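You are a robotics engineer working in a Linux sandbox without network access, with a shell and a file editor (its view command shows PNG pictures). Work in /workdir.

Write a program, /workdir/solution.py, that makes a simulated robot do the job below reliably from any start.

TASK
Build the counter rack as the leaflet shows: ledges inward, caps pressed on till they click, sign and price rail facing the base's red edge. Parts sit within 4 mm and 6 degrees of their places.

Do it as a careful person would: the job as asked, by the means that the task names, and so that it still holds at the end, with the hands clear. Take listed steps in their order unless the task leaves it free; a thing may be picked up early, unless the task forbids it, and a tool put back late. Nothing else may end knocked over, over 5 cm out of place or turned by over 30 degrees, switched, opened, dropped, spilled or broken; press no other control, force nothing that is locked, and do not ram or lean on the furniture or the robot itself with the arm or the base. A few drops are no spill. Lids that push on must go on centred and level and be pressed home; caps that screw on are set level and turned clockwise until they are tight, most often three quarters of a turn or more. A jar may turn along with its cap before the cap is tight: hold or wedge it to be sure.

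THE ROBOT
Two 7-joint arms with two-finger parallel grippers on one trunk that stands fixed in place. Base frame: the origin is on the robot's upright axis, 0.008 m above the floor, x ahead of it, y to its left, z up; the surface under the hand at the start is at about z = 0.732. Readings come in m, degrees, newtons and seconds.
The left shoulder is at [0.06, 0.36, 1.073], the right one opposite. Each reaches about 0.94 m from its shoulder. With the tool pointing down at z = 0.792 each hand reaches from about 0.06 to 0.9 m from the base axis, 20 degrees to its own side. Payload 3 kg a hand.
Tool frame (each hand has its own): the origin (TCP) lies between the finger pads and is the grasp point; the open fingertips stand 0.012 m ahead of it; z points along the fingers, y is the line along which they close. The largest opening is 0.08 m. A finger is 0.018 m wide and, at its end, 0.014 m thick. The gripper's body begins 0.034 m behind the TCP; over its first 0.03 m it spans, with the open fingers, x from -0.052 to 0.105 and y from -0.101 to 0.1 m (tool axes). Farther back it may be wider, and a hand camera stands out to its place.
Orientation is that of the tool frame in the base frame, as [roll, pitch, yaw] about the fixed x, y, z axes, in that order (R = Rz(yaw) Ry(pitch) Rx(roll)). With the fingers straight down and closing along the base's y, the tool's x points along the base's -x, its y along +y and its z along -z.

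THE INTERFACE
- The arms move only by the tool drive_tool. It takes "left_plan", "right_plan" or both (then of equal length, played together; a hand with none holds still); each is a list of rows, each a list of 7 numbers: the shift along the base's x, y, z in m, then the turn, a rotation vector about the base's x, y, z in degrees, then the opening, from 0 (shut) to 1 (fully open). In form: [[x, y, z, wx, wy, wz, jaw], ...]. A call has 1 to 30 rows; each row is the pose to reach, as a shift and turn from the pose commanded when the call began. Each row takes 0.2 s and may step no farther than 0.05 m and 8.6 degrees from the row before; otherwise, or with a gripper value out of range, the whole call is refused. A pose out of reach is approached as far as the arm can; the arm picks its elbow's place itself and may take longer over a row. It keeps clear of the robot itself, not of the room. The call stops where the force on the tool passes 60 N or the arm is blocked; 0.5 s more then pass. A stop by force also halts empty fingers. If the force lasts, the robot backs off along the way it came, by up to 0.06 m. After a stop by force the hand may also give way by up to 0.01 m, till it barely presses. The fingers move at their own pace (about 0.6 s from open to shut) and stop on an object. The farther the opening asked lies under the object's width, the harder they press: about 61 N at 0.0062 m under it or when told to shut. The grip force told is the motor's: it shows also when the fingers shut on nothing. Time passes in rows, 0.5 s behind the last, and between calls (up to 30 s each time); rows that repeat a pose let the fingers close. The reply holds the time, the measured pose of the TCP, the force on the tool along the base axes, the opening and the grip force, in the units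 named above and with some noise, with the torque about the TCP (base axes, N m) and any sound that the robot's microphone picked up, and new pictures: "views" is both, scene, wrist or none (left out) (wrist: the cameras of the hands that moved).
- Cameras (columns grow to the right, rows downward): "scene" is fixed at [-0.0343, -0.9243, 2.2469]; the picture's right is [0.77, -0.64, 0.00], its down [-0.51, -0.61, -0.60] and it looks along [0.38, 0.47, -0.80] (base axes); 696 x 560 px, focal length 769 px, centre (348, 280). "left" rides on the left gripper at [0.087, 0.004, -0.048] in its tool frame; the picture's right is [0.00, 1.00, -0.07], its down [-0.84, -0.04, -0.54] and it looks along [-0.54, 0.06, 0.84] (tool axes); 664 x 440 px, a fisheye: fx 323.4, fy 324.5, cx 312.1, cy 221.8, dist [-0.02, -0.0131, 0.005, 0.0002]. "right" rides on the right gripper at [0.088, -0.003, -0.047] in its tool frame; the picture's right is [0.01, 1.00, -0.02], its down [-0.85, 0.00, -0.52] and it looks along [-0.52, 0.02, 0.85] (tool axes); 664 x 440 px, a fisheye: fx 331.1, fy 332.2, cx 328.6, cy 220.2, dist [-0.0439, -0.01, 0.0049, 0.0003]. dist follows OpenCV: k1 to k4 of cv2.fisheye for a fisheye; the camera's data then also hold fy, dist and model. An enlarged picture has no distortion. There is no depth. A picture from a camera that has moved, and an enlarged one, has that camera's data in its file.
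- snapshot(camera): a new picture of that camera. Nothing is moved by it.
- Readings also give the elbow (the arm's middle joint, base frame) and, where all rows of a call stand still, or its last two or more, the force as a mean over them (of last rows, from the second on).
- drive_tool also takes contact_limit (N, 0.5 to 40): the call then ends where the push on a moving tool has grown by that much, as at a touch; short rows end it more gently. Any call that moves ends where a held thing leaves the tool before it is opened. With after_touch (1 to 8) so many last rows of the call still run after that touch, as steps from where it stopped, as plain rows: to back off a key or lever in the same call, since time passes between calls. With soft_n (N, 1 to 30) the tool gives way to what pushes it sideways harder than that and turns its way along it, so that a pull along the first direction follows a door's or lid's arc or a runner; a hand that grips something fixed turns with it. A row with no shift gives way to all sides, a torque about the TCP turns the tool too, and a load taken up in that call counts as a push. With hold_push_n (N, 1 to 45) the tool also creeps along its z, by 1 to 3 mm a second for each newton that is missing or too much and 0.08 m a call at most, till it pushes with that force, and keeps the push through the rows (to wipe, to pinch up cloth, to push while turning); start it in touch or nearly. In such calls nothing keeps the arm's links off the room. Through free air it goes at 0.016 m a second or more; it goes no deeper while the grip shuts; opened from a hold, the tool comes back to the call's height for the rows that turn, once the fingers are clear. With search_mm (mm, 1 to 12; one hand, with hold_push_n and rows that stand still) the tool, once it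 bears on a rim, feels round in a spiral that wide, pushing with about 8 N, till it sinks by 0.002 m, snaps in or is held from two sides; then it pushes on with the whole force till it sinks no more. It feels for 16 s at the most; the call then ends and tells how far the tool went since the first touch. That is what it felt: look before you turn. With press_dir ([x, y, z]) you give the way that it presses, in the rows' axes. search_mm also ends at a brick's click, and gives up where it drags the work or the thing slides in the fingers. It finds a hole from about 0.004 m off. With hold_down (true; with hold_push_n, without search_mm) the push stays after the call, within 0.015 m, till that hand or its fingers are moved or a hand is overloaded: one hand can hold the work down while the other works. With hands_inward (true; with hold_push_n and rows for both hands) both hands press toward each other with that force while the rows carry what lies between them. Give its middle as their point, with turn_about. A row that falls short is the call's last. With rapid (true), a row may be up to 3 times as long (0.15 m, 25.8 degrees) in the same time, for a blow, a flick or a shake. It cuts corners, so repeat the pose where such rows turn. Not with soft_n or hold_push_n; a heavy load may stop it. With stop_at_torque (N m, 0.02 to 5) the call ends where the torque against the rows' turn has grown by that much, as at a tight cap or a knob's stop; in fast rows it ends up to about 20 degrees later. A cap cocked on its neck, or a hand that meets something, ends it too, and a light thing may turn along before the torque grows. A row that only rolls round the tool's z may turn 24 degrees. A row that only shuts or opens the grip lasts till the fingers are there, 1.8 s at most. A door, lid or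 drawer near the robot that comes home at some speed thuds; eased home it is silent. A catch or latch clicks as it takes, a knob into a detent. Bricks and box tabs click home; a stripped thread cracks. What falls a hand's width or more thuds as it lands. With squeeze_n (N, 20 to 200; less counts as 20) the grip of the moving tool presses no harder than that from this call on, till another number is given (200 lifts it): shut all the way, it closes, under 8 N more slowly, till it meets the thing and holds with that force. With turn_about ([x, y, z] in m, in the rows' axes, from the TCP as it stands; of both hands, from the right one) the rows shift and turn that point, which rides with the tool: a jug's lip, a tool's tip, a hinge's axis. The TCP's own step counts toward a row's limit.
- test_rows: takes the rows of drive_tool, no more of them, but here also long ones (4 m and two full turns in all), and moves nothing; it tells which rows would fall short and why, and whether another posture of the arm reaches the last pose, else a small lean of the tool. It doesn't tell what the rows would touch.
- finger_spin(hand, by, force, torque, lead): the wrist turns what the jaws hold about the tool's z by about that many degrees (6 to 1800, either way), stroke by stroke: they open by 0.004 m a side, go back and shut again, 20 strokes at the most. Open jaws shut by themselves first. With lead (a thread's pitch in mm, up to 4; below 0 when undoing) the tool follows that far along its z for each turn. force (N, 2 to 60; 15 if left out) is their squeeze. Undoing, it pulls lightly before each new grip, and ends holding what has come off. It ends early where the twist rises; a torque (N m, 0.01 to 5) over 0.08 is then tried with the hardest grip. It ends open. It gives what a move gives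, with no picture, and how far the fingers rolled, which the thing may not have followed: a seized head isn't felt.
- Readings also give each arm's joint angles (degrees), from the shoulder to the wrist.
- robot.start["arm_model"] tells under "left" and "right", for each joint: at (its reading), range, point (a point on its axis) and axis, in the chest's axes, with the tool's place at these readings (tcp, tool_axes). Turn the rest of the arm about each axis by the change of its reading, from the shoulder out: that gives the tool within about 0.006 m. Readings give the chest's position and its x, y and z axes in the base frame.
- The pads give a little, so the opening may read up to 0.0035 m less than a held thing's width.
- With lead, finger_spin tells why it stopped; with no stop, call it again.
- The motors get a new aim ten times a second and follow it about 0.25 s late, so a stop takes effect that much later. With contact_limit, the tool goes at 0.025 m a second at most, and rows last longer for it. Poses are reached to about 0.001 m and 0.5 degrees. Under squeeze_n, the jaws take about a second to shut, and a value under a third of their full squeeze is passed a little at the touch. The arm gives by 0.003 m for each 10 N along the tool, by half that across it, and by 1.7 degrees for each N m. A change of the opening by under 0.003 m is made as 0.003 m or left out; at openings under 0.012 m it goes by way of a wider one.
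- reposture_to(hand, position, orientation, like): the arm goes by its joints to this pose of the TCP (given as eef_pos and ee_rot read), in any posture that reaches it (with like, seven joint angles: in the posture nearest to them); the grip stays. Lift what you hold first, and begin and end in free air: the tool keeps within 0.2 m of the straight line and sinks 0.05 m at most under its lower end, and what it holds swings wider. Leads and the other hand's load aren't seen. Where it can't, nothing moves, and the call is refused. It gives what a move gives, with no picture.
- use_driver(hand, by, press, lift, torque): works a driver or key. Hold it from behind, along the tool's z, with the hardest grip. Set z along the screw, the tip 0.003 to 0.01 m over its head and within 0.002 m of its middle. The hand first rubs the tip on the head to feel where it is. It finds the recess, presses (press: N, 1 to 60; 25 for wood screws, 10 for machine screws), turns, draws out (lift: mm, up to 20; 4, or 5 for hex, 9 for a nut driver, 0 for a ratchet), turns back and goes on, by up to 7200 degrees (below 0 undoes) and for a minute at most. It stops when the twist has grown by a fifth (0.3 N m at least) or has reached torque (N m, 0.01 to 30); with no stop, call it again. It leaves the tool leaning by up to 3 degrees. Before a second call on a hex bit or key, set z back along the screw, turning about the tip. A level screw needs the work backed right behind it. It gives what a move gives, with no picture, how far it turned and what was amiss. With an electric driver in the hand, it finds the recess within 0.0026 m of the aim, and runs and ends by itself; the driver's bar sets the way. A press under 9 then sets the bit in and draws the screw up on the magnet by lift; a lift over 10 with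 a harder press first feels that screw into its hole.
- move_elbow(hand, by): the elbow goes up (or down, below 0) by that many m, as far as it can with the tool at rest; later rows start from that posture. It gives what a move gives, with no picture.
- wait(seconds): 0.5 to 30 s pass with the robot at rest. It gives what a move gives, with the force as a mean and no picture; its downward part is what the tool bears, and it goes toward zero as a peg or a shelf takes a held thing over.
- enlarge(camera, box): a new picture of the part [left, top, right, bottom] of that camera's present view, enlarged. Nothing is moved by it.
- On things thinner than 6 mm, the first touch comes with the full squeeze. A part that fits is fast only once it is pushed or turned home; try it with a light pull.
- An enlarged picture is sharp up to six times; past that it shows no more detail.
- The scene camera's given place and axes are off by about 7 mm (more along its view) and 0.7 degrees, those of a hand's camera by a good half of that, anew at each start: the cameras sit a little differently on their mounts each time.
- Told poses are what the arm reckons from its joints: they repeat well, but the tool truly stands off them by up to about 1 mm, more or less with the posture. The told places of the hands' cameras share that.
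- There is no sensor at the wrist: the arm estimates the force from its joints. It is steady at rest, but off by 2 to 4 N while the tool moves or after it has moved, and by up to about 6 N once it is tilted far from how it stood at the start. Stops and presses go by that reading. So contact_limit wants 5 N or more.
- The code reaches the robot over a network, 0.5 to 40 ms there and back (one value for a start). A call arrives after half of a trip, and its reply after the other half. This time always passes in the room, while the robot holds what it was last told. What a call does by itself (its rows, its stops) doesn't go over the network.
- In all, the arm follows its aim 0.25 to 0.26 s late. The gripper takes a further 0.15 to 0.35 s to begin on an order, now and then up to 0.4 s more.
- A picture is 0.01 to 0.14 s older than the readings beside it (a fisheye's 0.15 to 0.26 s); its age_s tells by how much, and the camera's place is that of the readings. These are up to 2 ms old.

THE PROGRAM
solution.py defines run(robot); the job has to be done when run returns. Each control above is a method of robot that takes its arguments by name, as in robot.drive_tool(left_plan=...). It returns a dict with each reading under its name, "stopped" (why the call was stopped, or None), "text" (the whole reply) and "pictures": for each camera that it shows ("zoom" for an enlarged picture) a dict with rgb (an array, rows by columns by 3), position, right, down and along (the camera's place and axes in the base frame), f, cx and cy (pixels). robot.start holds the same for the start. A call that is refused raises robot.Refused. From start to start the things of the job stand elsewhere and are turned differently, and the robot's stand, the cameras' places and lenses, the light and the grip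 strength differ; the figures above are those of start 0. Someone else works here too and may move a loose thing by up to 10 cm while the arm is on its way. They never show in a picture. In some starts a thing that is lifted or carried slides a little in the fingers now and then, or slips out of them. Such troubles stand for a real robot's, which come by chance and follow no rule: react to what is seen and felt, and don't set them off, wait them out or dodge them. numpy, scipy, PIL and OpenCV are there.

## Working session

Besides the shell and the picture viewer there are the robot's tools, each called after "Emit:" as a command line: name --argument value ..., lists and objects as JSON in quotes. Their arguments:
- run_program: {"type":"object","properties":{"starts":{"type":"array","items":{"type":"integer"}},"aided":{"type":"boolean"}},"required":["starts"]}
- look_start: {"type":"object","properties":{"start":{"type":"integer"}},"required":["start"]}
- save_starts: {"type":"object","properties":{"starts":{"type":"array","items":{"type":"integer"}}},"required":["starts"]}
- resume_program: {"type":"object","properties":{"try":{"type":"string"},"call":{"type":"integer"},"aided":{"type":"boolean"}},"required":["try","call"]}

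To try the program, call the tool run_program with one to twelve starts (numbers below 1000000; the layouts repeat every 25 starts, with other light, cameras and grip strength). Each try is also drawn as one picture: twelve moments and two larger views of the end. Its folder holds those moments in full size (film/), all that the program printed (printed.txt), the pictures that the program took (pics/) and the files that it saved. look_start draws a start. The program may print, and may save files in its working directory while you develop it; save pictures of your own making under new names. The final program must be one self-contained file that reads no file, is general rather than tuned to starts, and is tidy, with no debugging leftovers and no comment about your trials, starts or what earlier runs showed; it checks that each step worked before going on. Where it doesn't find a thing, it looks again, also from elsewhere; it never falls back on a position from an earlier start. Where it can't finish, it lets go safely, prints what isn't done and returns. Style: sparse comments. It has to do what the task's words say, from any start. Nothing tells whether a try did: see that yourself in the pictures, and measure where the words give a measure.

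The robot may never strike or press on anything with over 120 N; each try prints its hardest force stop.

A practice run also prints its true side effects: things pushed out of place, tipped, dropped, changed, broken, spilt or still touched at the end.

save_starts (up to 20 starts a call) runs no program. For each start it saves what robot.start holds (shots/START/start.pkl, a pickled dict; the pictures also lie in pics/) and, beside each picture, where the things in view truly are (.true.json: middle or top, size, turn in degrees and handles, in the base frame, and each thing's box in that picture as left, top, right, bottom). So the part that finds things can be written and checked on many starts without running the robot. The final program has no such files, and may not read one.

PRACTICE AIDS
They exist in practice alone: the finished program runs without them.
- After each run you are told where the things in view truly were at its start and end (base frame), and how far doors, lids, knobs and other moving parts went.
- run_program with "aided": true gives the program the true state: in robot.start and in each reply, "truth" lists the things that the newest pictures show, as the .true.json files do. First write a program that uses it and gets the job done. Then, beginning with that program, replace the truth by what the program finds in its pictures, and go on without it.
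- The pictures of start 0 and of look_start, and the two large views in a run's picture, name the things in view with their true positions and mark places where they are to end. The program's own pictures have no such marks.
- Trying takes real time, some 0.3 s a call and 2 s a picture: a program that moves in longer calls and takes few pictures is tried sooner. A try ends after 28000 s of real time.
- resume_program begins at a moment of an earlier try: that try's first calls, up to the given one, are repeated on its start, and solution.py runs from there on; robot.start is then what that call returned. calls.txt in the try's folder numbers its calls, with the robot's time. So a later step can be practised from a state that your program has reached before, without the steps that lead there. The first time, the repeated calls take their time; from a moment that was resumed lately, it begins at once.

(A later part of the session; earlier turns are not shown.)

```bash
cd /workdir && wc -l src/* && cat src/j_job.py
```

```text
   217 src/a_core.py
   356 src/b_fit.py
   212 src/c_find.py
   109 src/c_fine.py
   148 src/c_hunt.py
   260 src/d_arm.py
   307 src/e_plan.py
   112 src/f_rack.py
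   266 src/g_cell.py
   369 src/h_handle.py
   288 src/j_job.py
  2644 total


# ---------------------------------------------------------------- the job

PATIENCE = 50


def footprint(points):
    return cv2.convexHull(np.float32(points[:, :2] / MM))


def cross(a, b):
    return cv2.intersectConvexConvex(a, b)[0] > 0


class Job(Fitter):
    def __init__(self, robot):
        super().__init__(robot)
        self.sited, self.doubtful, self.cleared = False, False, set()

    @property
    def dear(self):
        """The cost from which a change of grip is better than going straight to the seat."""
        return 9 + MISSED * sum(len(arm.misses) for arm in self.arms)

    def strays(self):
        """The loose things that have tumbled or lie on the rack, the topmost first."""
        base = footprint(self.rack.base.corners)
        found = [thing for thing in self.loose if tilt_of(thing.pose) > 8 or cross(footprint(thing.corners), base)]
        return sorted(found, key=lambda thing: -thing.centre[2])

    def covers_others(self, thing):
        return any(cross(footprint(thing.corners), footprint(other.corners))
                   for other in [self.rack.base, *self.loose] if other is not thing)

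    def places_aside(self, arm, thing, hold):
        for rest in sorted(thing.kind.resting_poses(), key=lambda T: -T[2, :3] @ thing.pose[2, :3])[:3]:
            yield from self.handy_places(arm, thing, hold, rest[:3, :3])

    def set_down_somewhere(self, arm, places):
        """Sets the held thing down at the first of the places that it has a way to; False if there is none."""
        room, tried = self.room(), []
        for place in places:
            if all(np.any(np.greater(apart(place, other), (0.03, 20))) for other in tried):
                if room.route(arm, arm.aim, raised(place, 0.04) @ inv(arm.grip)):
                    self.set_down(arm, place)
                    return True
                tried.append(place)
            if len(tried) > 12:
                break
        return False

    def take_away(self, thing):
        """Takes a thing that is in the way, if a hand can and has room to put it aside."""
        for arm in self.arms[::1 if thing.kind in (BOARD, RAIL, SIGN) else -1]:
            _, grasp = best_grasp(self.source(arm, thing, all_grasps(thing)))
            if grasp and next(self.places_aside(arm, thing, grasp), None) is not None:
                self.take(arm, thing, grasp)
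                self.cleared.add(thing)
                return True
        return False

    def remoteness(self, centre):
        """What it costs the hands to build the rack there."""
        return sum((max(0, np.linalg.norm((centre - arm.shoulder)[:2]) - easy) / 0.02) ** 2
                   for arm, easy in zip(self.arms, (0.72, 0.685)))

    def plan_site(self):
        """Where to slide the base so that both hands reach it: its poses on the way and the ground it covers."""
        base, best = self.rack.base, (np.inf,)
        outline = base.world(box(0.103, 0.148, 0.0))
        others = [(thing.kind, footprint(thing.corners)) for thing in self.besides(*self.rack.things)]
        for x, y, bent in itertools.product(np.arange(0.56, 0.75, 0.005), np.arange(-0.12, 0.15, 0.005), (0, 1)):
            move = np.append((x, y) - base.pose[:2, 3], 0)
            cost = self.remoteness(base.pose[:3, 3] + move) + np.linalg.norm(move) + 2 * abs(move[1]) + 0.1 * bent
            if cost < best[0] and self.bench.margin(outline + move).min() > 0:
                moves = [0 * move, move * (1, 1 - bent, 1), move]
                ground = [np.vstack([base.corners + a, outline + b]) for a, b in zip(moves, moves[1:])]
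                cost += sum({LONG: 1, SHORT: 1, CAP: 0.7, BOARD: 3}.get(kind, np.inf) for kind, hull in others
                            if any(cross(hull, footprint(points)) for points in ground))
                if cost < best[0]:
                    best = cost, [pose(at=m) @ base.pose for m in moves], ground
        if best[0] == np.inf:
            self.palette = None
            raise Trouble("the base can't be brought within reach")
        return best[1:]

    def slide_base(self, way):
        base, room = self.rack.base, self.room(*self.rack.things)
        for arm in self.arms:
            grasps = [grasp for grasp in grasps_for(BASE, self.scale)
                      if arm.side * base.pose[1, :3] @ grasp.tool[:3, 3] > 0]
            _, grasp = best_grasp(self.source(arm, base, grasps), Station(room, arm, grasps, carrying(grasps, way)))
            if grasp:
                self.seize(arm, base, grasp)
        stops = [raised(way[0], 4 * MM), *(raised(T, 4 * MM) for T in way[1:]), way[-1]]
        moves = filled_in([way[0], *stops], 7 * MM) @ inv(way[0])
        holders = [arm for arm in self.arms if not arm.jaw]
        base.lost = True
        if not holders or drive_arms(self.robot, {arm: moves @ arm.aim for arm in holders}):
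            raise Trouble("the base does not slide")
        base.lost = False
        for thing in self.rack.things:
            thing.pose = moves[-1] @ thing.pose
        for arm in holders:
            arm.let_go()
            arm.go(raised(arm.aim, 0.04))
            arm.lookout = None
        self.check_rack(2)

    def prepare_site(self):
        """Clears the base's way and the space round it, and then slides it within reach of both hands."""
        base = self.rack.base
        way, ground = self.plan_site()
        self.planned = finished_rack(base.moved(way[-1])).things[:-2]
        self.reserved = [self.planned[0].world(box(0.11, 0.17, 0.0)), *ground]
        print('base',base.pose[:2,3],[T[:2,3] for T in way[1:]],round(self.remoteness(way[-1][:3,3]),1))  #D
        for thing in self.strays() + sorted(self.loose, key=lambda thing: (-thing.radius, thing.centre[1])):
            in_way = any(cross(footprint(thing.corners), footprint(points)) for points in ground)
            if (in_way or self.shut_in(thing)) and self.take_away(thing):
                return
            if in_way:
                raise Trouble(f"a {thing.kind.name} can't be cleared out of the base's way")
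        self.slide_base(way)
        self.sited, self.reserved = apart(base.pose, way[-1])[0] < 0.012, self.reserved[:1]

    def shut_in(self, thing):
        """Whether the finished rack would stand too close to the thing to take it."""
        if np.linalg.norm(thing.centre - self.planned[0].centre) > 0.35 or thing.kind is POST:
            return False
        arm, grasps = self.nearer_arm(thing.centre), all_grasps(thing)
        built_in = [self.rack.base, *(post for post in self.things if post.kind is POST)]
        free, hemmed = (best_grasp(self.source(arm, thing, grasps, self.room(*built_in, parts=parts)))[0]
                        for parts in ([], self.planned))
        return hemmed > free + (20 if thing in self.cleared else 2.5)

    def fetch(self, seats):
        """Takes the next part, after any that has strayed or is about to be shut in."""
        kind = seats[0].kind
        due = [thing for thing in self.loose if thing.kind is kind]
        if kind is POST and any(self.shut_in(thing) and self.take_away(thing) for thing in self.loose):
            return
        for thing in self.strays():
            if thing in due and (plan := self.choose([thing], seats)):
                break
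            if self.covers_others(thing) and self.take_away(thing):
                return
        else:
            plan = self.choose(due, seats)
        if kind in (SIGN, RAIL) and due[0].in_stand and (not plan or plan[2].cost > 1.4) and self.draw_stand():
            return
        if plan:
            arm, thing, grasp, seats = plan
            self.take(arm, thing, grasp)
            self.deliver(arm, seats)
        elif not any(self.draw_clear(thing) for thing in due if not thing.in_stand):
            for thing in due:
                thing.lost = True
            raise Trouble(f"no hand can take a {kind.name}")

    def choose(self, things, seats):
        """Which part to take, and how: arm, thing, grasp and the seats that it is meant for."""
        plans, grasps = {}, all_grasps(things[0]) if len(things) == 1 else grasps_for(seats[0].kind, self.scale)
        for arm in self.arms:
            sources = [self.source(arm, thing, grasps) for thing in things]
            for target, seat, _ in self.targets(arm, grasps, seats):
                for i, source in enumerate(sources):
                    cost, grasp = best_grasp(target, source)
                    if cost < plans.get((i, seats.index(seat)), [np.inf])[0]:
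                        plans[i, seats.index(seat)] = cost, arm, things[i], grasp, [seat]
        costs = [[plans.get((i, j), [99])[0] for j in range(len(seats))] for i in range(len(things))]
        print('   costs',np.round(costs,1).tolist())  #D
        chosen = [plans[pair] for pair in zip(*linear_sum_assignment(costs)) if plans.get(pair, [np.inf])[0] < self.dear]
        if chosen:
            return min(chosen, key=lambda plan: np.linalg.norm(plan[2].centre - plan[1].shoulder))[1:]
        plans = [(*self.plan_detour(arm, thing, seats), seats) for arm in self.arms for thing in things]
        cost, *plan = min(plans, key=first)
        return plan if cost < np.inf else None

    def plan_detour(self, arm, thing, seats):
        """Cost and way to take a thing that has to change its grip before it can be mounted."""
        best = np.inf, arm, thing, None
        source = self.source(arm, thing, all_grasps(thing))
        for _ in range(25):
            cost, grasp = best_grasp(source)
            if cost >= best[0]:
                break
            cost += 0 if from_above(grasp) else min(self.plan_passing(arm, grasp, seats)[0], 30)
            best = min(best, (cost, arm, thing, grasp), key=first)
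            source.shun(hover(thing, grasp, 0), np.inf)
        return best

    def deliver(self, arm, seats):
        """Mounts the held thing, or changes the grip on it, or puts it aside if it isn't due."""
        thing = arm.held
        if self.sited and seats and thing.kind is seats[0].kind:
            cost, seat, symmetry = min(((best_grasp(target)[0], seat, symmetry) for target, seat, symmetry
                                        in self.targets(arm, [arm.hold], seats, 1.2 * MM)), key=first)
            if cost < np.inf and arm.balks < 2:
                return self.mount(arm, seat, symmetry)
            if from_above(arm.hold) and self.set_down_somewhere(arm, self.places_to_regrip(arm, seats)):
                return
            if arm.balks < 4 and self.pass_over(arm, seats):
                return
        if not self.set_down_somewhere(arm, self.places_aside(arm, thing, arm.hold)):
            raise Trouble(f"there is no room to put a {thing.kind.name} down")

    def places_to_regrip(self, arm, seats):
        """Places to stand the held thing on, from which a hand can take it straight to a seat."""
        thing, grasps = arm.held, grasps_for(arm.held.kind, self.scale)
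        targets = [target for taker in self.arms for target, _, _ in self.targets(taker, grasps, seats)]
        targets, tried = [target for target in targets if best_grasp(target)[1]], []
        for place in self.handy_places(arm, thing, arm.hold, np.eye(3), (0.06, 0.035, 0.021)):
            if all(np.any(np.greater(apart(place, other), (0.03, 40))) for other in tried):
                tried.append(place)
                stood = thing.moved(place)
                sources = {taker: self.source(taker, stood, grasps, self.room(parts=[stood])) for taker in self.arms}
                if any(best_grasp(target, sources[target.arm])[0] < min(best_grasp(target)[0] + 2, self.dear - 0.5)
                       for target in targets):
                    yield place

    def step(self):
        """Does what the state of the work calls for next."""
        holder = next((arm for arm in self.arms if arm.held), None)
        for arm in self.arms:
            if not arm.held and not arm.jaw:
                arm.let_go()
        if not self.palette:
            self.survey()
        elif self.lost:
            self.search(max(self.lost, key=lambda thing: thing.radius))
        elif self.doubtful:
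            self.check_rack(4 if self.rack.things[1:] else 2)
            self.doubtful = False
            if self.sited and not self.rack.things[1:]:
                self.sited = apart(self.rack.base.pose, self.planned[0].pose)[0] < 0.015
        elif holder:
            self.deliver(holder, self.rack.open_seats())
        elif not self.sited:
            self.prepare_site()
        else:
            self.fetch(self.rack.open_seats())

    def build(self):
        """Works till the rack is complete and looked over, or till it makes no more headway."""
        headway, patience = 0, PATIENCE
        while patience > 0:
            patience -= 1
            try:
                if not self.palette or self.rack.open_seats() or self.lost:
                    self.step()
                else:
                    self.check_rack(4)
                    if self.rack.sign.tilt < 5:
                        return True
                    self.straighten(self.rack.sign)
            except Exception as trouble:
                print(f"Setback: {trouble}")
                if not isinstance(trouble,Trouble): print(__import__('traceback').format_exc()[-900:])  #D
                self.doubtful, patience = bool(self.palette), patience - 2
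            if self.rack and len(self.rack.things) + self.sited > headway:
                headway, patience = len(self.rack.things) + self.sited, PATIENCE
                for arm in self.arms:
                    arm.misses.clear()
        return False

    def withdraw(self):
        for arm in sorted(self.arms, key=lambda arm: not arm.held):
            try:
                if arm.held:
                    self.deliver(arm, [])
                elif not arm.jaw:
                    arm.let_go()
                self.park(arm)
            except (Trouble, self.robot.Refused) as trouble:
                print(f"Setback: {trouble}")


def run(robot):
    job = Job(robot)
    done = job.build()
    job.withdraw()
    if done:
        print("The rack is built.")
    elif job.rack:
        print("Not done:", ", ".join(seat.name for seat in job.rack.seats if not seat.thing) or "the last check")
    else:
        print("Not done: the whole rack, as its parts were not found")
```

```bash
cd /workdir && cat src/h_handle.py
```

```text
# ---------------------------------------------------------------- handling

DRAWN = 36 * MM


class Fitter(Cell):
    """Takes, passes, sets down and mounts parts."""

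    def __init__(self, robot):
        super().__init__(robot)
        self.reserved, self.planned = [], []

    def source(self, arm, thing, grasps, room=None):
        tools = [[hover(thing, grasp, by) for by in (0.04, 0)] for grasp in grasps]
        return Station(room or self.room(), arm, grasps, tools)

    def targets(self, arm, grasps, seats, leeway=0.0):
        room, barred = self.room(), [undercuts(seats[0].kind, grasp) for grasp in grasps]
        for seat, symmetry in itertools.product(seats, seats[0].kind.symmetries):
            target = Station(room, arm, grasps, carrying(grasps, seat.way(symmetry)), leeway)
            target.effort[np.flatnonzero(barred)] = np.inf
            yield target, seat, symmetry

    def look_again(self, arm, thing, within):
        """Makes sure that the thing still stands as the plan took it to."""
        expected = thing.pose
        if not self.confirm([self.glance(arm, thing.corners)], thing):
            thing.lost = True
            raise Trouble(f"a {thing.kind.name} is not where it was")
        if np.any(np.greater(apart(thing.pose, expected), (within, within / MM))):
            raise Trouble(f"a {thing.kind.name} stands otherwise than it seemed")

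    def seize(self, arm, thing, grasp):
        """Shuts the fingers on the thing, after a last look at it."""
        with arm.attempt(hover(thing, grasp, 0)):
            self.travel(arm, hover(thing, grasp, 0.04))
            self.look_again(arm, thing, 6 * MM)
            roomy = self.room().finger_gap(hover(thing, grasp, 2 * MM), opening(grasp.width, True)) > 2.9 * MM
            arm.jaw = opening(grasp.width, roomy)
            arm.go(hover(thing, grasp, 0.024))
            arm.trim(0.7 * MM)
            if arm.reaches(hover(thing, grasp, -0.8 * MM * (tilt_of(thing.pose) > 8)), 5 * MM):
                arm.set_jaw(0.0)
                print('   width %.1f %.1f'%(arm.width*1e3,grasp.width*1e3))  #D
                if max(MM, 0.6 * grasp.width - 3 * MM) < arm.width < grasp.width + 4.5 * MM:
                    return
                arm.set_jaw(opening(max(grasp.width, arm.width)))
            thing.lost = True
            arm.go(hover(thing, grasp, 0.04))
            raise Trouble(f"the fingers missed a {thing.kind.name}")

    def way_out(self, arm, lift):
        """Tool poses that lift what was just seized, after drawing it out from under anything that overhangs it."""
        room = self.room()

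        def least_gap(*moves):
            way = filled_in([pose(at=move) @ arm.aim for move in moves], 5 * MM)
            return min(room.arm_gap(arm, T) for T in way)

        if not arm.held.in_stand and least_gap(0.3 * lift, lift, lift + 0.06 * EZ) < 0:
            for length, up, yaw in itertools.product(np.arange(0.01, 0.16, 0.015), (0.1, 0.4), range(0, 360, 20)):
                out = length * turn(EZ, yaw)[:3, 0]
                moves = up * lift, up * lift + out, lift + out
                if least_gap(*moves[:2]) > -0.5 * MM and least_gap(0.4 * lift + out, 0.2 * EZ + out) > 6 * MM:
                    return [pose(at=move) @ arm.aim for move in moves]
        return [pose(at=lift) @ arm.aim]

    def take(self, arm, thing, grasp):
        print('take',thing.kind.name,arm.hand,thing.centre,round(tilt_of(thing.pose)),grasp.tool[:3,3]*1e3,grasp.tool[:3,2])  #D
        self.seize(arm, thing, grasp)
        thing.taken_from = thing.pose
        lift = (hover(thing, grasp, 0.035) - hover(thing, grasp, 0))[:3, 3]
        arm.take_hold(thing, grasp)
        # A leaning grip swings the thing's foot aside, and its stand with it: bring both back first.
        swung = (thing.pose - thing.taken_from)[:3, 3] * (1, 1, 0)
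        if np.linalg.norm(swung) > 3 * MM:
            arm.go(pose(at=-swung) @ arm.aim, step=5 * MM)
        arm.go(*self.way_out(arm, lift), step=8 * MM)
        if tilt_of(thing.taken_from) > 8:
            self.check_grip(arm, [self.glance(arm, thing.corners)], rolled=True)

    def rake(self, thing, move, riders, width=0.0, asides=(0, -0.03, 0.03, -0.06, 0.06, -0.09, 0.09)):
        """Draws a thing along with the fingertips, and with it the riders; False if the hand has no room for it."""
        arm, room = self.nearer_arm(thing.centre), self.room(thing)
        grasps = hooks(thing, move, width, asides)
        way = [raised(thing.pose, 0.05), thing.pose, pose(at=move + 3.5 * MM * unit(move)) @ thing.pose]
        _, hook = best_grasp(Station(room, arm, grasps, carrying(grasps, way[:2])),
                             Station(self.room(*riders), arm, grasps, carrying(grasps, way[1:])))
        if not hook:
            return False
        ((above, hooked, drawn),) = carrying([hook], way)
        print('rake',thing.kind.name,move*1e3,hooked[:3,3],hooked[:3,2],hooked[:3,0],round(hook.cost,1))  #D
        with arm.attempt(hooked):
            arm.open_wide()
            self.travel(arm, above)
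            self.look_again(arm, thing, 3 * MM)
            arm.set_jaw(opening(width))
            arm.trim()
            arm.reaches(hooked)
            if apart(arm.pose, hooked)[0] < 7 * MM:
                arm.go(hooked)
                arm.reaches(drawn, 2 * MM)
                for rider in riders:
                    rider.pose = pose(at=move) @ rider.pose
            arm.go(pose(at=-2 * MM * unit(move)) @ arm.aim, raised(arm.aim, 0.05), step=0.012)
            self.look_again(arm, thing, 0.015)
        return True

    def draw_clear(self, thing):
        """Draws a thing that no hand can take a little way toward open bench; False if there is no way to."""
        room = Room(self.besides(thing))
        toward = self.nearer_arm(thing.centre).shoulder + 0.62 * EX - thing.centre
        headings = sorted((turn(EZ, yaw)[:3, 0] for yaw in range(0, 360, 15)), key=lambda heading: -heading @ toward)
        for move in (length * heading for length in (0.07, 0.035) for heading in headings):
            way = filled_in([raised(thing.pose, 2 * MM), pose(at=move + 2 * MM * EZ) @ thing.pose], 4 * MM)
            gaps = [room.gap(thing.moved(T)) for T in way]
            free = min(gaps) >= min(gaps[0] - 0.5 * MM, 2 * MM) and self.bench.margin(thing.centre + move) > 0.02
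            if free and self.rake(thing, move, [thing]):
                return True
        return False

    def draw_stand(self):
        """Draws the stand of the sign a little nearer, by the price rail in it; False if it can come no nearer."""
        riders = [thing for thing in self.things if thing.kind is SIGN_STAND or thing.kind is not POST and thing.in_stand]
        room = Room(self.besides(*riders))
        for rail in (thing for thing in riders if thing.kind is RAIL):
            inward = unit(rail.pose[:3, 1] * rail.local(self.nearer_arm(rail.centre).shoulder)[1] * (1, 1, 0))
            for length in np.arange(DRAWN - (rail.pose - rail.home)[:3, 3] @ inward, 0.012, -4 * MM):
                if all(room.gap(rider.moved(pose(at=length * inward) @ rider.pose)) > 3 * MM for rider in riders):
                    return self.rake(rail, length * inward, riders, 0.045, [0])
        return False

    def check_grip(self, arm, views, rolled=False):
        """Measures how the thing sits between the fingers; True if it has slid."""
        thing, tool, others = arm.held, arm.pose, self.besides(arm.held)
        play, corners = 0.4 * len(views) ** 2, thing.corners
        worth, best = best_fit(views, [thing.moved(thing.pose)], 3 * (play, 0.25), others, 2.5 * MM, tool)
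        each = [support([view], [best], others) for view in views]
        if min(each) < 0.8:
            guesses = [thing.moved(tool @ shift(x * MM, 0, z * MM) @ turn(EY, pitch) @ arm.grip)
                       for x, z, pitch in itertools.product((-6, 0, 6), (0, 5), range(-15, 16, 5))]
            if rolled:
                guesses += [thing.turned(thing.kind.length, roll) for roll in range(-60, 61, 15)]
            play = 3 if rolled else 0.25
            for guess in guesses:
                fit_pose(views, guess, (4, play, 4, 2 * play, 4, play), others, 4 * MM, tool)
            slid_worth, slid = likeliest(views, [best, *filter(arm.pinches, guesses)], others)
            gains = np.subtract([support([view], [slid], others) for view in views], each)
            if slid_worth > worth + 0.1: print('   slid',round(worth,2),round(slid_worth,2),gains)  #D
            if slid_worth > worth + 0.1 and gains.mean() > 0.08 and gains[0] > (0.05 if thing.kind is CAP else -0.05):
                worth, best = slid_worth, slid
        D=inv(tool)@best.pose@inv(arm.grip);print('   grip %.2f'%worth,np.array(each),D[:3,3]*1e3,np.degrees(rotvec(D[:3,:3])))  #D
        if worth > CLEAR:
            arm.grip, thing.pose = inv(tool) @ best.pose, best.pose
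        return np.abs(thing.corners - corners).max() > 2 * MM

    def line_up(self, arm):
        """Measures the rack against the hand, and returns the pictures."""
        near, far = self.watch(arm, np.vstack([self.rack.corners, arm.held.corners]))
        before=self.rack.base.pose;aim=far.pose  #D
        worth = self.rack.track([near], self.things, 2.5 * MM)
        self.rack.register(far, self.things)
        print('   track %.2f %.2f'%(worth,support([far],self.rack.things[:5],self.things)),(self.rack.base.pose-before)[:2,3]*1e3,round(apart(self.rack.base.pose,before)[1],2),round(apart(aim,far.pose)[1],2))  #D
        if max(worth, support([far], self.rack.things[:5], self.things)) < CLEAR:
            raise Trouble("the rack has moved")
        self.rack.take_up_play([near, far], self.things)
        return [near, far]

    def advance(self, arm, seat, symmetry, k, passed):
        """Lines the held thing up and brings it along one leg of the seat's way."""
        beside, between = (k == n and seat.steps[1][0] > 0 for n in (1, 2))
        for nudge in (0, 1.5, -1.5) if beside else (0, 0):
            views = self.line_up(arm)
            if not between and self.check_grip(arm, views) and beside:
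                # Down here the posts hide too much of a beam to tell how it has slid.
                arm.go(passed[0])
                self.check_grip(arm, self.line_up(arm))
            (tools,) = carrying([arm.hold], seat.way(shift(x=nudge * MM) @ symmetry))
            if not best_grasp(Station(self.room(), arm, [arm.hold], [tools], (1.5 + abs(nudge) + between) * MM))[1]:
                raise Trouble(f"the {seat.name} has shifted in the fingers")
            arm.go(tools[k])
            arm.trim(0.4 * MM if beside else 0.6 * MM)
            passed[k:], force = [tools[k]], arm.force
            # The force reading drifts, so a first touch may be false.
            arrived = arm.reaches(tools[k + 1]) or arm.reaches(tools[k + 1])
            if not arrived: print('   touch',k,nudge,arm.force,(arm.pose-tools[k+1])[:3,3]*1e3)  #D
            D=inv(seat.way(symmetry)[k+1])@arm.held.pose;print('   leg',k,D[:3,3]*1e3,np.degrees(rotvec(D[:3,:3])),arm.force)  #D
            if arrived and not (beside and np.linalg.norm((arm.force - force)[:2]) > 7):
                arm.grip = arm.grip @ shift(x=-nudge * MM)
                return
            arm.go(tools[k], step=0.012)
        raise Trouble(f"the {seat.name} does not go in")

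    def press_home(self, arm):
        """Presses down, harder and harder, till a click is heard; False if it jams instead."""
        top = arm.aim
        for _ in range(23):
            sunk = (top - arm.pose)[2, 3]
            if arm.heard_click or arm.force[2] > 52 or sunk > 8 * MM or arm.drive([raised(arm.aim, -2.5 * MM)]):
                break
        print('   pressed',arm.heard_click,arm.force,(top-arm.pose)[2,3]*1e3)  #D
        arm.go(raised(top, min(0.5 * MM - sunk, 0)), step=6 * MM)
        return arm.heard_click or sunk > 4 * MM

    def press_with_tips(self, arm, cap):
        """Presses on the middle of a cap that has slid in the grip, with the lowest edge of the shut fingers."""
        edge = 9 * MM * np.clip(10 * arm.aim[2, 0], -1, 1)
        tool = pose(arm.aim[:3, :3], cap.frame(z=17)[:3, 3]) @ shift(edge, 0, -12 * MM)
        arm.set_jaw(0.0)
        arm.go(raised(tool, 0.012))
        if arm.reaches(tool, 2 * MM):
            self.press_home(arm)
        arm.go(raised(tool, 0.04))
        arm.open_wide()

    def mount(self, arm, seat, symmetry):
        thing, passed = arm.held, []
        print('mount',seat.name,arm.hand)  #D
        (tools,) = carrying([arm.hold], seat.way(symmetry))
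        with arm.attempt(tools[-1]):
            self.travel(arm, tools[0])
            arm.heard = ""
            try:
                for k in range(len(tools) - 1):
                    self.advance(arm, seat, symmetry, k, passed)
                if thing.kind is CAP and not self.press_home(arm):
                    raise Trouble(f"the {seat.name} jams")
                arm.let_go()
                seat.thing, thing.pose = thing, seat.place() @ symmetry
            finally:
                arm.go(*passed[::-1], step=0.012)
        if thing.kind is CAP and not arm.heard_click:
            seat.thing, thing.lost = None, True
            self.press_with_tips(arm, thing)
            if not arm.heard_click:
                raise Trouble(f"the {seat.name} does not click")
            seat.thing, thing.lost = thing, False
        near, far = self.watch(arm, self.rack.corners)
        self.rack.register(far, self.things)
        if not self.check_seat([near, far], seat):
            raise Trouble(f"the {seat.name} may not sit right")

    def straighten(self, seat):
        """Pushes a sign that has tipped forward on its beam back with one finger, and lets it settle slowly."""
        grasps, room = square_grasps(seat.kind, self.scale), self.room(seat.thing)
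        way = [seat.place() @ shift(0, y * MM, z * MM) for y, z in ((0, 45), (0, 0), (13.5, 0), (5.5, 0))]
        _, grasp, arm = min(((*best_grasp(Station(room, arm, grasps, carrying(grasps, way), MM)), arm)
                             for arm in self.arms), key=first)
        if not grasp:
            raise Trouble(f"no hand reaches the {seat.name}")
        ((above, around, pushed, eased),) = carrying([grasp], way)
        print('straighten',arm.hand,grasp.tool[:3,3]*1e3)  #D
        with arm.attempt(eased):
            arm.jaw = grasp.width + 16 * MM
            self.travel(arm, above)
            arm.trim()
            if arm.reaches(around):
                arm.reaches(pushed, MM)
                arm.go(eased, step=0.3 * MM)
            arm.go(around, above, step=6 * MM)

    def meeting_spots(self):
        """Points in the air over the bench for passing things, each with a cost."""
        base, spots = self.rack.base, []
        for x, y, z in itertools.product((0.56, 0.64), (-0.24, -0.12, 0, 0.12, 0.24), (0.2, 0.33)):
            spot = np.array([x, y, self.bench.level + z])
            over_rack = np.all(np.abs(base.local(spot)[:2]) < (0.14, 0.19))
            if self.bench.margin(spot) > 0.05 and (z > 0.3 or not over_rack):
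                spots.append((spot, over_rack + z))
        return spots

    def plan_passing(self, giver, hold, seats):
        """Cost, the other hand's grasp and where they can meet; a grasp that can mount the thing comes first."""
        taker = self.other(giver)
        grasps = square_grasps(seats[0].kind, self.scale)
        meeting = Meeting(self.meeting_spots(), giver, hold, taker, grasps)
        cost, grasp = min((best_grasp(target, meeting) for target, _, _ in self.targets(taker, grasps, seats)), key=first)
        if not grasp:
            cost, grasp = best_grasp(meeting)
            cost += 10
        return cost, grasp, meeting

    def pass_over(self, giver, seats):
        """Passes the held thing to the other hand; False if the hands have no way to meet."""
        taker, thing, room = self.other(giver), giver.held, self.room()
        _, grasp, meeting = self.plan_passing(giver, giver.hold, seats)
        for _, place in meeting.ranked(grasp) if grasp else []:
            tools = place @ inv(giver.grip), place @ grasp.tool
            if (room.arm_gap(giver, tools[0]) >= AMPLE and room.arm_gap(taker, tools[1]) >= AMPLE
                    and Room(giver.limbs(tools[0])).hand_gap(taker, tools[1]) >= AMPLE
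                    and Room(taker.limbs(tools[1])).hand_gap(giver, tools[0]) >= AMPLE):
                break
        else:
            return False
        print('pass',place[:3,3],tools[0][:3,2],tools[1][:3,2],grasp.tool[:3,3]*1e3)  #D
        self.park(taker)
        self.follow(giver, tools[0])
        taker.jaw = opening(grasp.width, True)
        self.follow(taker, tools[1] @ shift(z=-0.05))
        self.check_grip(giver, self.look_together(giver, thing.corners), rolled=True)
        tool = thing.pose @ grasp.tool
        taker.go(tool @ shift(z=-0.03))
        taker.trim()
        if taker.reaches(tool):
            taker.set_jaw(0.0)
        print('   width %.1f %.1f'%(taker.width*1e3,grasp.width*1e3),taker.force)  #D
        leaver = taker
        if not taker.jaw and abs(taker.width - grasp.width) < 3 * MM:
            taker.take_hold(thing, grasp)
            leaver = giver
        leaver.let_go()
        leaver.go(leaver.aim @ shift(z=-0.05), step=0.012)
        self.park(leaver)
        if leaver is taker:
            giver.balks += 2
            raise Trouble(f"the other hand missed the {thing.kind.name}")
        return True

    def free_places(self, thing, attitude, clearance):
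        """Poses for the thing on bare bench, those close to other things and to the thing itself first."""
        chart = Chart(*IN_REACH, 2 * MM)
        free = np.ones(chart.shape, np.uint8)
        for points in [*self.reserved, *(other.corners for other in self.besides(thing))]:
            cv2.fillConvexPoly(free, cv2.convexHull(np.int32(chart.pixel(points).round())), 0)
        space = ndimage.distance_transform_edt(np.pad(free, 1))[1:-1, 1:-1] * chart.step
        space = np.float32(np.minimum(space, self.bench.margin(chart.xy)))
        spots, places, costs = chart.xy[::4, ::4], [], []
        spots = spots[space[::4, ::4] >= min(clearance, space[::4, ::4].max())]
        for yaw in range(0, 360, 15):
            T = turn(EZ, yaw) @ pose(attitude)
            outline = thing.moved(T).world(np.vstack([thing.kind.skin[::25], thing.kind.corners]))
            gaps = sample(space, chart.pixel(spots[:, None] + outline[:, :2]))
            cost = 6 * gaps.mean(1) + np.linalg.norm(spots - thing.pose[:2, 3], axis=1) + 3e-4 * apart(T, thing.pose)[1]
            cost += 0.5 * ramp(self.bench.margin(spots), 0.09, 0.02) ** 2
            bare = gaps.min(1) > clearance
            places += [pose(T[:3, :3], (*spot, self.bench.level - outline[:, 2].min())) for spot in spots[bare]]
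            costs += list(cost[bare])
        return np.reshape(places, (-1, 4, 4))[np.argsort(costs)]

    def handy_places(self, arm, thing, hold, attitude, clearances=(0.021,)):
        """The free places where the hand can set the thing down, and take it again once the rack stands."""
        room = self.room(thing, parts=self.planned)
        for clearance in clearances:
            places = self.free_places(thing, attitude, clearance)
            tools = np.stack([raised(places, 0.04), places], axis=1) @ inv(hold.grip)
            reach = np.linalg.norm(places[:, :2, 3] - arm.shoulder[:2], axis=1)
            easy = np.flatnonzero((reach < 0.77) & (arm.strain(tools[:, 1]) < 0.9))
            if len(easy):
                bare = Station(Room([], self.bench), arm, [hold], tools[easy[:1]], 2 * MM).crowding(0)
                for k in sorted(easy[::len(easy) // 3000 + 1], key=lambda k: reach[k] > 0.7) if bare < np.inf else []:
                    if best_grasp(Station(room, arm, [hold], tools[[k]], 2 * MM * (bare > 0)))[0] < hold.cost + bare + 3:
                        yield places[k]

    def set_down(self, arm, place):
        thing = arm.held
        print('set down',thing.kind.name,place[:2,3],round(tilt_of(place)))  #D
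        with arm.attempt(place @ inv(arm.grip)):
            self.travel(arm, raised(place, 0.04) @ inv(arm.grip))
        self.check_grip(arm, [self.glance(arm, thing.corners)])
        arm.reaches(raised(place, 6 * MM) @ inv(arm.grip), 5 * MM)
        arm.reaches(raised(place, -0.5 * MM) @ inv(arm.grip), 2 * MM)
        arm.let_go()
        arm.go(raised(arm.aim, 0.04), step=0.012)
        thing.pose = place
        if not self.confirm([self.glance(arm, thing.corners)], thing):
            thing.lost = True
            raise Trouble(f"a {thing.kind.name} did not stay as it was set down")
```

```bash
cd /workdir && cat src/g_cell.py src/f_rack.py
```

```text
# ---------------------------------------------------------------- moving about and keeping stock

# Where a hand looks (x, y to its own side, height over the bench), from how far, and its yaw and pitch.
SURVEY = ((0.72, 0.52, 0, 0.45, 0, 10), (0.80, 0.47, 0.13, 0.38, 30, 0), (0.82, 0.38, 0.13, 0.38, 0, -3),
          (0.80, 0.33, 0.13, 0.38, -35, -3), (0.70, 0.22, 0, 0.48, 0, 20), (0.74, -0.02, 0, 0.45, -20, 3),
          (0.62, 0.10, 0, 0.34, -90, 25), (0.60, 0.22, 0, 0.36, -170, 25), (0.66, 0.32, 0, 0.42, -90, 0),
          (0.62, 0.34, 0, 0.36, 70, 15))
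STOCK = ((POST, 4, 12), (LONG, 4, 0), (SHORT, 4, 0), (BOARD, 2, 0), (CAP, 4, 0), (RAIL, 1, 18), (SIGN, 1, 18))
IN_REACH = (0.43, -0.85), (1.02, 0.75)
CLEAR = 0.55


def clearness(kind):
    """The support from which a loose thing of this kind counts as seen."""
    return 0.72 if kind in (POST, LONG, SHORT, CAP) else CLEAR


class Cell:
    """The two arms, and what is known of the things on the bench."""

    def __init__(self, robot):
        self.robot, self.arms = robot, [Arm(robot, hand) for hand in HANDS]
        self.bench, self.scale = Bench(0.74, [(-1, 0, 0)]), 1.0
        self.stock, self.rack, self.palette = [], None, None
        self.sweeps = itertools.cycle(((0, 0), (-0.02, 12), (0.01, -12)))

    @property
    def things(self):
        return [thing for thing in self.stock if not thing.lost]

    @property
    def lost(self):
        return [thing for thing in self.stock if thing.lost]

    @property
    def loose(self):
        return [thing for thing in self.besides(*self.rack.things, *(arm.held for arm in self.arms)) if thing.kind.tint]

    def besides(self, *things):
        return [thing for thing in self.things if thing not in things]

    def other(self, arm):
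        return self.arms[arm is self.arms[0]]

    def nearer_arm(self, point):
        return min(self.arms, key=lambda arm: np.linalg.norm(arm.shoulder - point) - bool(arm.held))

    def room(self, *without, parts=()):
        return Room([*self.besides(*without, *(arm.held for arm in self.arms)), *parts], self.bench)

    def follow(self, arm, goal, parts=()):
        distance, angle = apart(arm.aim, arm.pose)
        if distance > 2 * MM or angle > 1:
            arm.aim = arm.pose
        way = self.room(parts=[*parts, *self.other(arm).parts]).route(arm, arm.aim, goal)
        if way is None:
            raise Trouble(f"the {arm.hand} arm has no clear way")
        for corner in way:
            arm.swing(corner)

    def travel(self, arm, goal):
        other = self.other(arm)
        if other.jaw and not other.stands_at(other.lookout):
            self.park(other)
        self.follow(arm, goal)

    def park(self, arm):
        home = tool_pose((0.38, arm.side * 0.55, 1.1))
        if not arm.stands_at(home):
            self.follow(arm, home)

    def is_free(self, room, arm, tool):
        return min(room.finger_gap(tool, 0.08), room.arm_gap(arm, tool)) >= AMPLE

    def watch(self, arm, points):
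        """Pictures of the points on the rack, from the hand itself and from the other one, which looks from aside."""
        other = self.other(arm)
        if not other.stands_at(other.lookout):
            target, room = self.rack.base.frame(z=160)[:3, 3], self.room(parts=arm.parts)
            poses = [other.viewpoint(target, distance, -other.side * yaw, pitch)
                     for yaw in (45, 55, 65, 75) for pitch in (-25, -15, -5) for distance in (0.52, 0.58)]
            other.lookout = next((T for T in poses if other.strain(T) < 0.6 and self.is_free(room, other, T)), poses[-1])
            self.follow(other, other.lookout)
            other.open_wide()
        return self.look_together(arm, points)

    def look_together(self, arm, points):
        arm.rest_for()
        other = self.other(arm)
        other.read(arm.reply)
        near, far = arm.look(points), other.look(points)
        near.blockers, far.blockers = other.parts, arm.parts
        return [near, far]

    def glance(self, arm, points=None):
        arm.rest_for()
        return arm.look(points)

    def inspect(self, points, count, distance, parts=()):
        """Pictures of the points from several sides."""
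        target, room, views = (points.min(0) + points.max(0)) / 2, self.room(parts=parts), []
        arm = self.nearer_arm(target)
        self.park(self.other(arm))
        poses = np.array([arm.viewpoint(target, distance * far, yaw, pitch)
                          for far in (1, 1.25, 1.6) for yaw in range(0, 360, 20) for pitch in (-15, 0, 15)])
        eyes = (poses @ arm.camera)[:, :3, 3] - target
        strain = arm.strain(poses)
        cost = np.where(strain < 0.7, strain / 3 + np.linalg.norm(eyes, axis=1) / distance - unit(eyes)[:, 2], np.inf)
        while len(views) < count:
            spins = arm.posture(poses).spin - arm.posture(arm.aim).spin
            k = np.argmin(cost + np.abs(spins) / 250 + 2 * np.linalg.norm((poses - arm.aim)[:, :3, 3], axis=1))
            if cost[k] == np.inf:
                raise Trouble("there is no free place to look from")
            cost[k] = np.inf
            if self.is_free(room, arm, poses[k]):
                self.follow(arm, poses[k], parts)
                arm.open_wide()
                views.append(self.glance(arm, points))
                views[-1].blockers = [arm.held.moved(arm.held.pose)] if arm.held else []
                cost += 3 * ramp(unit(eyes) @ unit(eyes[k]), 0.78, 1)
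        return views

    def sweep(self):
        """Pictures of the whole bench, from other places each time."""
        views, (back, turned) = [], next(self.sweeps)
        for arm in self.arms:
            self.park(self.other(arm))
            for x, y, z, distance, yaw, pitch in SURVEY:
                target = np.array([x + back, arm.side * y, self.bench.level + z])
                goal = arm.viewpoint(target, distance, arm.side * yaw + turned, pitch)
                if arm.strain(goal) < 1 and self.is_free(self.room(), arm, goal):
                    self.follow(arm, goal)
                    arm.open_wide()
                    views.append(self.glance(arm))
        return views

    def survey(self):
        views, calibration = self.sweep(), Calibration(self.bench.level)
        calibration.improve(views, Chart(*IN_REACH, 1.4 * MM), 24, 1.5 * MM)
        chart = Chart(*IN_REACH, 2 * MM)
        bases = locate(chart, views, BASE, 0.98, calibration.level, least=0.2)
        if not bases:
            raise Trouble("the base is not in sight")
        base = bases[0]
        size_up(views, base, calibration.level)
        boards = locate(chart, views, BOARD, base.scale, calibration.level, 2, bases)
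        calibration.improve(views, Chart(*IN_REACH, 0.8 * MM), 5, 0.2 * MM, bases + boards)
        for arm in self.arms:
            arm.tune(*calibration.errors(arm.hand))
        size_up(views, base, calibration.level)
        level, self.scale, self.rack = calibration.level, base.scale, Rack(base)
        self.stock = [base, find_leaflet(views, base)]
        for kind, count, height in STOCK:
            found = locate(chart, views, kind, self.scale, level + height * MM * self.scale, count, self.things)
            if not found:
                raise Trouble(f"no {kind.name} is in sight")
            self.stock += found
            for _ in range(count - len(found)):
                self.stock.append(found[0].moved(found[0].pose))
                self.stock[-1].lost = True
            if kind is POST:
                middle = np.mean([post.pose[:2, 3] for post in found], axis=0)
                self.stock.append(Thing(POST_STAND, upright(*middle, level, yaw_of(found[0].pose)), self.scale))
            if height:
                self.stock += [Thing(POST_CUP if kind is POST else SIGN_STAND, t.pose, self.scale) for t in found]
        for thing in self.loose:
            thing.lost = support(best_views(views, thing, self.things), [thing], self.things) < clearness(thing.kind)
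        self.bench = find_bench(views, level, self.loose)
        posts = [thing for thing in self.loose if thing.kind is POST]
        close = self.inspect(np.concatenate([post.corners for post in posts]), 2, 0.3)
        for post in posts * 2:
            self.confirm(close, post)
        self.palette = Palette(views, self.things, self.bench)

    def confirm(self, views, thing):
        """Refits a loose thing, also which way round it stands; False if the views don't show it there or close by."""
        others = self.besides(thing)
        guesses = [thing.turned(EZ, yaw) for yaw in {POST: QUARTERS, LONG: (0, 180), SHORT: (0, 180)}.get(thing.kind, [0])]
        worth, best = best_fit(views, guesses, (2, 2, 0, 0, 0, 2), others, 3 * MM)
        if worth < 0.8:
            jogged = [guess.moved(shift(x * MM, y * MM) @ guess.pose) for guess in guesses
                      for x, y in itertools.product(range(-14, 15, 7), repeat=2)]
            new_worth, new = best_fit(views, jogged, others=others, slack=5 * MM)
            print('   jogged',round(worth,2),round(new_worth,2),(new.pose-thing.pose)[:2,3]*1e3)  #D
            taken = any(overlap(new, twin) for twin in others if twin.kind is new.kind)
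            if new_worth > max(worth + 0.1, 0.78) and not taken:
                worth, best = new_worth, new
        print('   confirm',thing.kind.name,round(worth,2),(best.pose-thing.pose)[:2,3]*1e3,round(apart(thing.pose,best.pose)[1],2))  #D
        if worth < clearness(thing.kind):
            return False
        thing.pose = best.pose
        return True

    def shows(self, views, thing):
        """Whether the views would show enough of the thing to judge it."""
        points = thing.world(thing.kind.skin[::len(thing.kind.skin) // 40])
        shares = [in_sight(view, points, self.besides(thing), -0.5 * MM).mean() for view in views]
        return sum(share for share in shares if share > 0.4) > 1.2

    def search(self, thing):
        """Looks for a lost thing where it was last, then all over the bench, and checks on the things round it."""
        spot = np.append(thing.centre[:2], self.bench.level + 0.07)
        views = self.inspect(spot + box(0.17, 0.17, 0.07), 4, 0.34)
        if not self.recognise(views, thing, Chart(spot - 0.3, spot + 0.3, 3 * MM)):
            views += self.sweep()
            if not self.recognise(views, thing, Chart(*IN_REACH, 4 * MM)):
                raise Trouble(f"a {thing.kind.name} is nowhere to be seen")
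        for other in self.loose:
            if other is not thing and self.shows(views, other):
                other.lost = not self.confirm(best_views(views, other, self.things), other)

    def recognise(self, views, thing, chart):
        """Finds the thing in the views and makes sure of it from close by, which adds to the views."""
        riders = self.rack.things if thing is self.rack.base else [thing]
        known = self.besides(*riders)
        seats = [seat for seat in self.rack.open_seats() if seat.kind is thing.kind]
        hints = [thing.pose, thing.taken_from, *(seat.place() for seat in seats)]
        worth, seen = hunt(Haze(self.palette, chart, views, thing.kind, known), views, thing, known, hints)
        if worth < 0.35:
            return False
        parts = [rider.moved(seen.pose @ inv(thing.pose) @ rider.pose) for rider in riders]
        points = np.concatenate([seen.corners + offset for offset in box(0.012, 0.012, 0.0)])
        close = self.inspect(points, 3, 0.19 + seen.radius / 2, parts)
        chart = Chart(points.min(0) - 0.06, points.max(0) + 0.06, 2 * MM)
        haze = Haze(self.palette, chart, close + best_views(views, seen, known, 3), thing.kind, known)
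        views += close
        worth, seen = hunt(haze, views, thing, known, [seen.pose, *hints])
        if worth < (CLEAR + clearness(thing.kind)) / 2:
            return False
        if thing is self.rack.base:
            seen.pose = upright(*seen.pose[:2, 3], self.bench.level, yaw_of(seen.pose))
        motion, thing.lost = seen.pose @ inv(thing.pose), False
        for rider in riders:
            rider.pose = motion @ rider.pose
        for seat in seats:
            if seat.kind is not CAP and seat.holds(thing):
                seat.thing, thing.pose = thing, seat.nearest(thing)
        return True

    def check_seat(self, views, seat):
        """Whether the views show the seat's part sitting in it."""
        thing, others = seat.thing, self.besides(seat.thing)
        leans = (-4, 0, 4) if thing.kind in (SIGN, RAIL) else [0]
        guesses = [thing.moved(thing.frame(z=13) @ turn(EX, lean) @ inv(thing.frame(z=13)) @ thing.pose) for lean in leans]
        worth, seen = best_fit(views, guesses, (2, 2, 2, 1.5, 1.5, 1.5), others)
        D=inv(seat.nearest(seen))@seen.pose;print('   seated',seat.name,round(worth,2),D[:3,3]*1e3,np.degrees(rotvec(D[:3,:3])),faces_right(views, seen, others),"tilt %.1f"%tilt_of(seen.pose))  #D
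        seat.tilt = tilt_of(seen.pose)
        return worth >= CLEAR and seat.holds(seen) and faces_right(views, seen, others)

    def check_rack(self, count):
        """Looks the rack over, refits it and gives up the parts that don't sit in their seats."""
        views = self.inspect(self.rack.corners, count, 0.3)
        before=self.rack.base.pose  #D
        worth = self.rack.track(views, self.things, 8 * MM)
        print('   rack',round(worth,2),(self.rack.base.pose-before)[:2,3]*1e3,round(apart(self.rack.base.pose,before)[1],2))  #D
        if worth < CLEAR:
            self.rack.base.lost = True
            raise Trouble("the rack is not where it was")
        self.rack.take_up_play(views, self.things)
        for seat in self.rack.seats[::-1]:
            if seat.thing and seat.kind is not CAP and self.shows(views, seat.thing) and not self.check_seat(views, seat):
                if self.rack.bears_nothing(seat):
                    seat.thing.lost, seat.thing = True, None
                    raise Trouble(f"the {seat.name} does not sit right")


# ---------------------------------------------------------------- the rack

SIDES = ("right", "rear", "left", "front")


class Seat:
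    """A part's place in the rack. The way in is given as (outward, upward) in mm, and ends where it is let go."""

    def __init__(self, name, kind, place, steps):
        self.name, self.kind, self.place, self.steps = name, kind, place, steps
        self.thing, self.tilt = None, 0.0

    def way(self, symmetry):
        return [self.place() @ shift(0, -out * MM, up * MM) @ symmetry for out, up in self.steps]

    def nearest(self, thing):
        return min((self.place() @ symmetry for symmetry in self.kind.symmetries), key=lambda T: apart(T, thing.pose)[1])

    def holds(self, thing):
        place = thing.moved(self.nearest(thing))
        return np.linalg.norm(thing.centre - place.centre) < 3.5 * MM and apart(thing.pose, place.pose)[1] < 6


class Rack:
    """The leaflet's steps, each a list of seats that are filled from one kind of part."""

    def __init__(self, base):
        self.base, fill = base, functools.partial
        way = [(0, 60), (0, 36), (0, 0)]
        self.posts = [Seat(f"post {k + 1}", POST, fill(base.frame, 70 * i, 115 * j, 12, 90 * k), way)
                      for k, (i, j) in enumerate(CORNERS)]
        self.steps = [self.posts]
        # Between the short sides' posts the hand gets only just deep enough to start a beam in its pockets.
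        shy = np.interp(base.scale, (0.97, 1.02), (8, 11))
        for tier, height in zip(("lower", "upper"), TIERS):
            beams = []
            for k, side in enumerate(SIDES):
                kind, out, drop = (LONG, 16, 0) if k % 2 else (SHORT, 35, shy)
                way = [(out, 150), (out, 23), (0, 23), (0, drop)] if tier == "lower" else [(0, 65), (0, 42), (0, 0)]
                beams.append(Seat(f"{tier} {side} beam", kind, fill(self.beam_place, k, height), way))
            way = [(0, up) for up in ((150, 130, 108, 18, 0) if tier == "lower" else (60, 39, 0))]
            self.steps += [beams[0::2], beams[1::2], [Seat(f"{tier} board", BOARD, fill(self.board_place, height), way)]]
        way = [(0, 45), (0, 19), (0, 0)]
        self.carriers, (self.top_board,) = self.steps[-2:]
        self.steps += [[Seat(f"cap {k + 1}", CAP, fill(self.place_on, post, 166), [(0, 45), (0, 14), (0, 0)])
                        for k, post in enumerate(self.posts)],
                       [Seat("sign", SIGN, fill(self.place_on, beams[1], 11.6, 180), way)],
                       [Seat("price rail", RAIL, fill(self.place_on, beams[3], 11.6), way)]]
        self.seats = sum(self.steps, [])
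        self.sign = self.seats[-2]

    @staticmethod
    def place_on(seat, height, yaw=0):
        return seat.thing.frame(z=height, yaw=yaw)

    def beam_place(self, k, height):
        a, b = (self.place_on(self.posts[n % 4], height + 20)[:3, 3] for n in (k, k + 1))
        return upright(*(a + b)[:2] / 2, self.base.frame(z=12 + height)[2, 3], np.degrees(np.arctan2(*(b - a)[1::-1])))

    def board_place(self, height):
        rear, front = (self.beam_place(k, height + 3) for k in (1, 3))
        return upright(*(rear + front)[:3, 3] / 2, yaw_of(rear) + wrap(yaw_of(front) - yaw_of(rear), 180) / 2)

    @property
    def things(self):
        return [self.base, *(seat.thing for seat in self.seats if seat.thing)]

    @property
    def corners(self):
        return np.concatenate([thing.corners for thing in self.things])

    def open_seats(self):
        """The empty seats of the first step that is not complete."""
        return next(filter(None, ([seat for seat in step if not seat.thing] for step in self.steps)), [])

    def bears_nothing(self, seat):
        """Whether no later step rests on the seat's part."""
        step = next(k for k, step in enumerate(self.steps) if seat in step)
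        return seat.kind in (CAP, SIGN) or not any(later.thing for later in sum(self.steps[step + 1:], []))

    def track(self, views, others, slack=3 * MM):
        """Fits the rack as one body; returns how well the views bear it out."""
        frame = self.things[:5]
        motion = fit_together(views, frame, np.array([1, 1, 0, 0, 0, 0.5]) * slack / MM, others, slack, self.base.pose)
        for thing in self.things[5:]:
            thing.pose = motion @ thing.pose
        return support(views, frame, others)

    def register(self, view, others):
        """Corrects the aim of a distant camera by the rack that it shows."""
        copies = [thing.moved(thing.pose) for thing in self.things]
        others = [other for other in others if other not in self.things] + copies[5:]
        view.pose = inv(fit_together([view], copies[:5], (0, 0, 0, 0.2, 0.2, 0), others, 3 * MM, view.pose)) @ view.pose

    def take_up_play(self, views, others):
        """Fits how the posts lean in their sockets and the top beams in their pockets."""
        for seat in self.posts:
            if seat.thing:
                fit_pose(views, seat.thing, (0, 0, 0, 0.2, 0.2, 0.4), others, 2 * MM, seat.thing.frame(z=15))
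        # The board on their ledges tips the beams inward as far as the pockets allow.
        for seat in self.carriers if self.top_board.thing else []:
            seat.thing.pose = seat.place() @ shift(z=5 * MM) @ turn(EX, -3.5) @ shift(z=-5 * MM)
            fit_pose(views, seat.thing, (0.5, 0.5, 0, 0, 0, 0.1), others, 2 * MM)


def finished_rack(base):
    rack = Rack(base)
    for seat in rack.seats:
        seat.thing = Thing(seat.kind, seat.place(), base.scale)
    return rack
```

```bash
cd /workdir && cat dev/p.sh dev/s.sh; sh dev/p.sh 035_18 100 185 | cut -c1-220
```

```text
# sh dev/p.sh 017_0 from to [t]: printed lines between two call numbers (t: trace too)
d=runs/$(echo $1 | sed 's/_/_start/')
( awk -F'[[/]' -v a=$2 -v b=$3 '$2>=a && $2<=b {print $2, $0}' $d/printed.txt | grep -v seated; [ -n "$4" ] && awk -v a=$2 -v b=$3 '$1>=a && $1<=b {$2="";$3="";$4="";print $1,$0}' $d/trace.txt ) | sort -s -n -k1,1 | cut -d' ' -f2- | cut -c1-${W:-140}
# summary of a run: sh dev/s.sh 016
for d in runs/$1_start*; do echo "== $d seated $(grep -c seated $d/printed.txt) $(grep 'seated sign' $d/printed.txt | tail -1 | grep -o 'tilt.*')"; grep -E "Setback|touch|pressed F|LEANT|Error|Trouble:|DROP|pass|rake|slid|built|Not done" $d/printed.txt | grep -v "rail stands other" | cut -c1-${W:-90} | head -${2:-20}; done
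[101/25]    confirm long beam 0.96 [-0.09 -0.87] 0.11
[101/25] base [0.75 0.04] [array([0.66, 0.01]), array([0.66, 0.01])] 0.4
[101/25] take long beam right [0.55 0.02 0.75] 0 [23.2   0.   20.53] [ 0.  0. -1.]
[106/26]    confirm long beam 0.91 [0.32 0.49] 0.02
[109/26]    width 4.1 4.8
[110/26] set down long beam [ 0.67 -0.43] 0
[116/27]    grip 0.90 [0.9] [0.49 0.29 0.33] [-0.05 -0.   -0.01]
[122/28]    confirm long beam 0.95 [-0.37 -0.24] 0.11
[122/28] base [0.75 0.04] [array([0.66, 0.01]), array([0.66, 0.01])] 0.4
[122/28] take short beam right [ 0.81 -0.18  0.75] 0 [-48.58   0.    20.43] [ 0.17  0.   -0.98]
[126/29]    confirm short beam 0.98 [0.74 0.27] 0.01
[129/29]    width 4.1 4.8
[130/29] set down short beam [ 0.71 -0.47] 0
[135/30]    grip 0.97 [0.97] [-0.61  0.18 -0.59] [-0.07  0.25  0.09]
[141/31]    confirm short beam 0.96 [-0.95 -0.25] 0.13
[141/31] base [0.75 0.04] [array([0.66, 0.01]), array([0.66, 0.01])] 0.4
[141/31] take short beam right [ 0.83 -0.12  0.75] 0 [-1.81  0.   20.29] [ 0.26 -0.   -0.97]
[148/32]    confirm short beam 0.87 [ 0.41 -0.14] 0.04
[151/32]    width 4.1 4.8
[152/32] set down short beam [ 0.73 -0.5 ] 0
[160/33]    grip 0.95 [0.95] [0.04 0.23 0.09] [-0.   -0.07 -0.  ]
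[166/34]    confirm short beam 0.88 [ 0.16 -0.35] 179.78
[166/34] base [0.75 0.04] [array([ 0.66, -0.01]), array([ 0.66, -0.01])] 0.1
[166/34] take cap right [ 0.73 -0.16  0.74] 0 [ 0.    0.   15.22] [ 0.  0. -1.]
[171/35]    confirm cap 0.93 [ 0.32 -0.08] 0.42
[174/35]    width 22.1 22.4
[175/35] set down cap [ 0.64 -0.53] 0
[180/36]    grip 0.96 [0.96] [ 0.52  0.23 -0.47] [ 0.01 -0.07 -0.15]
```

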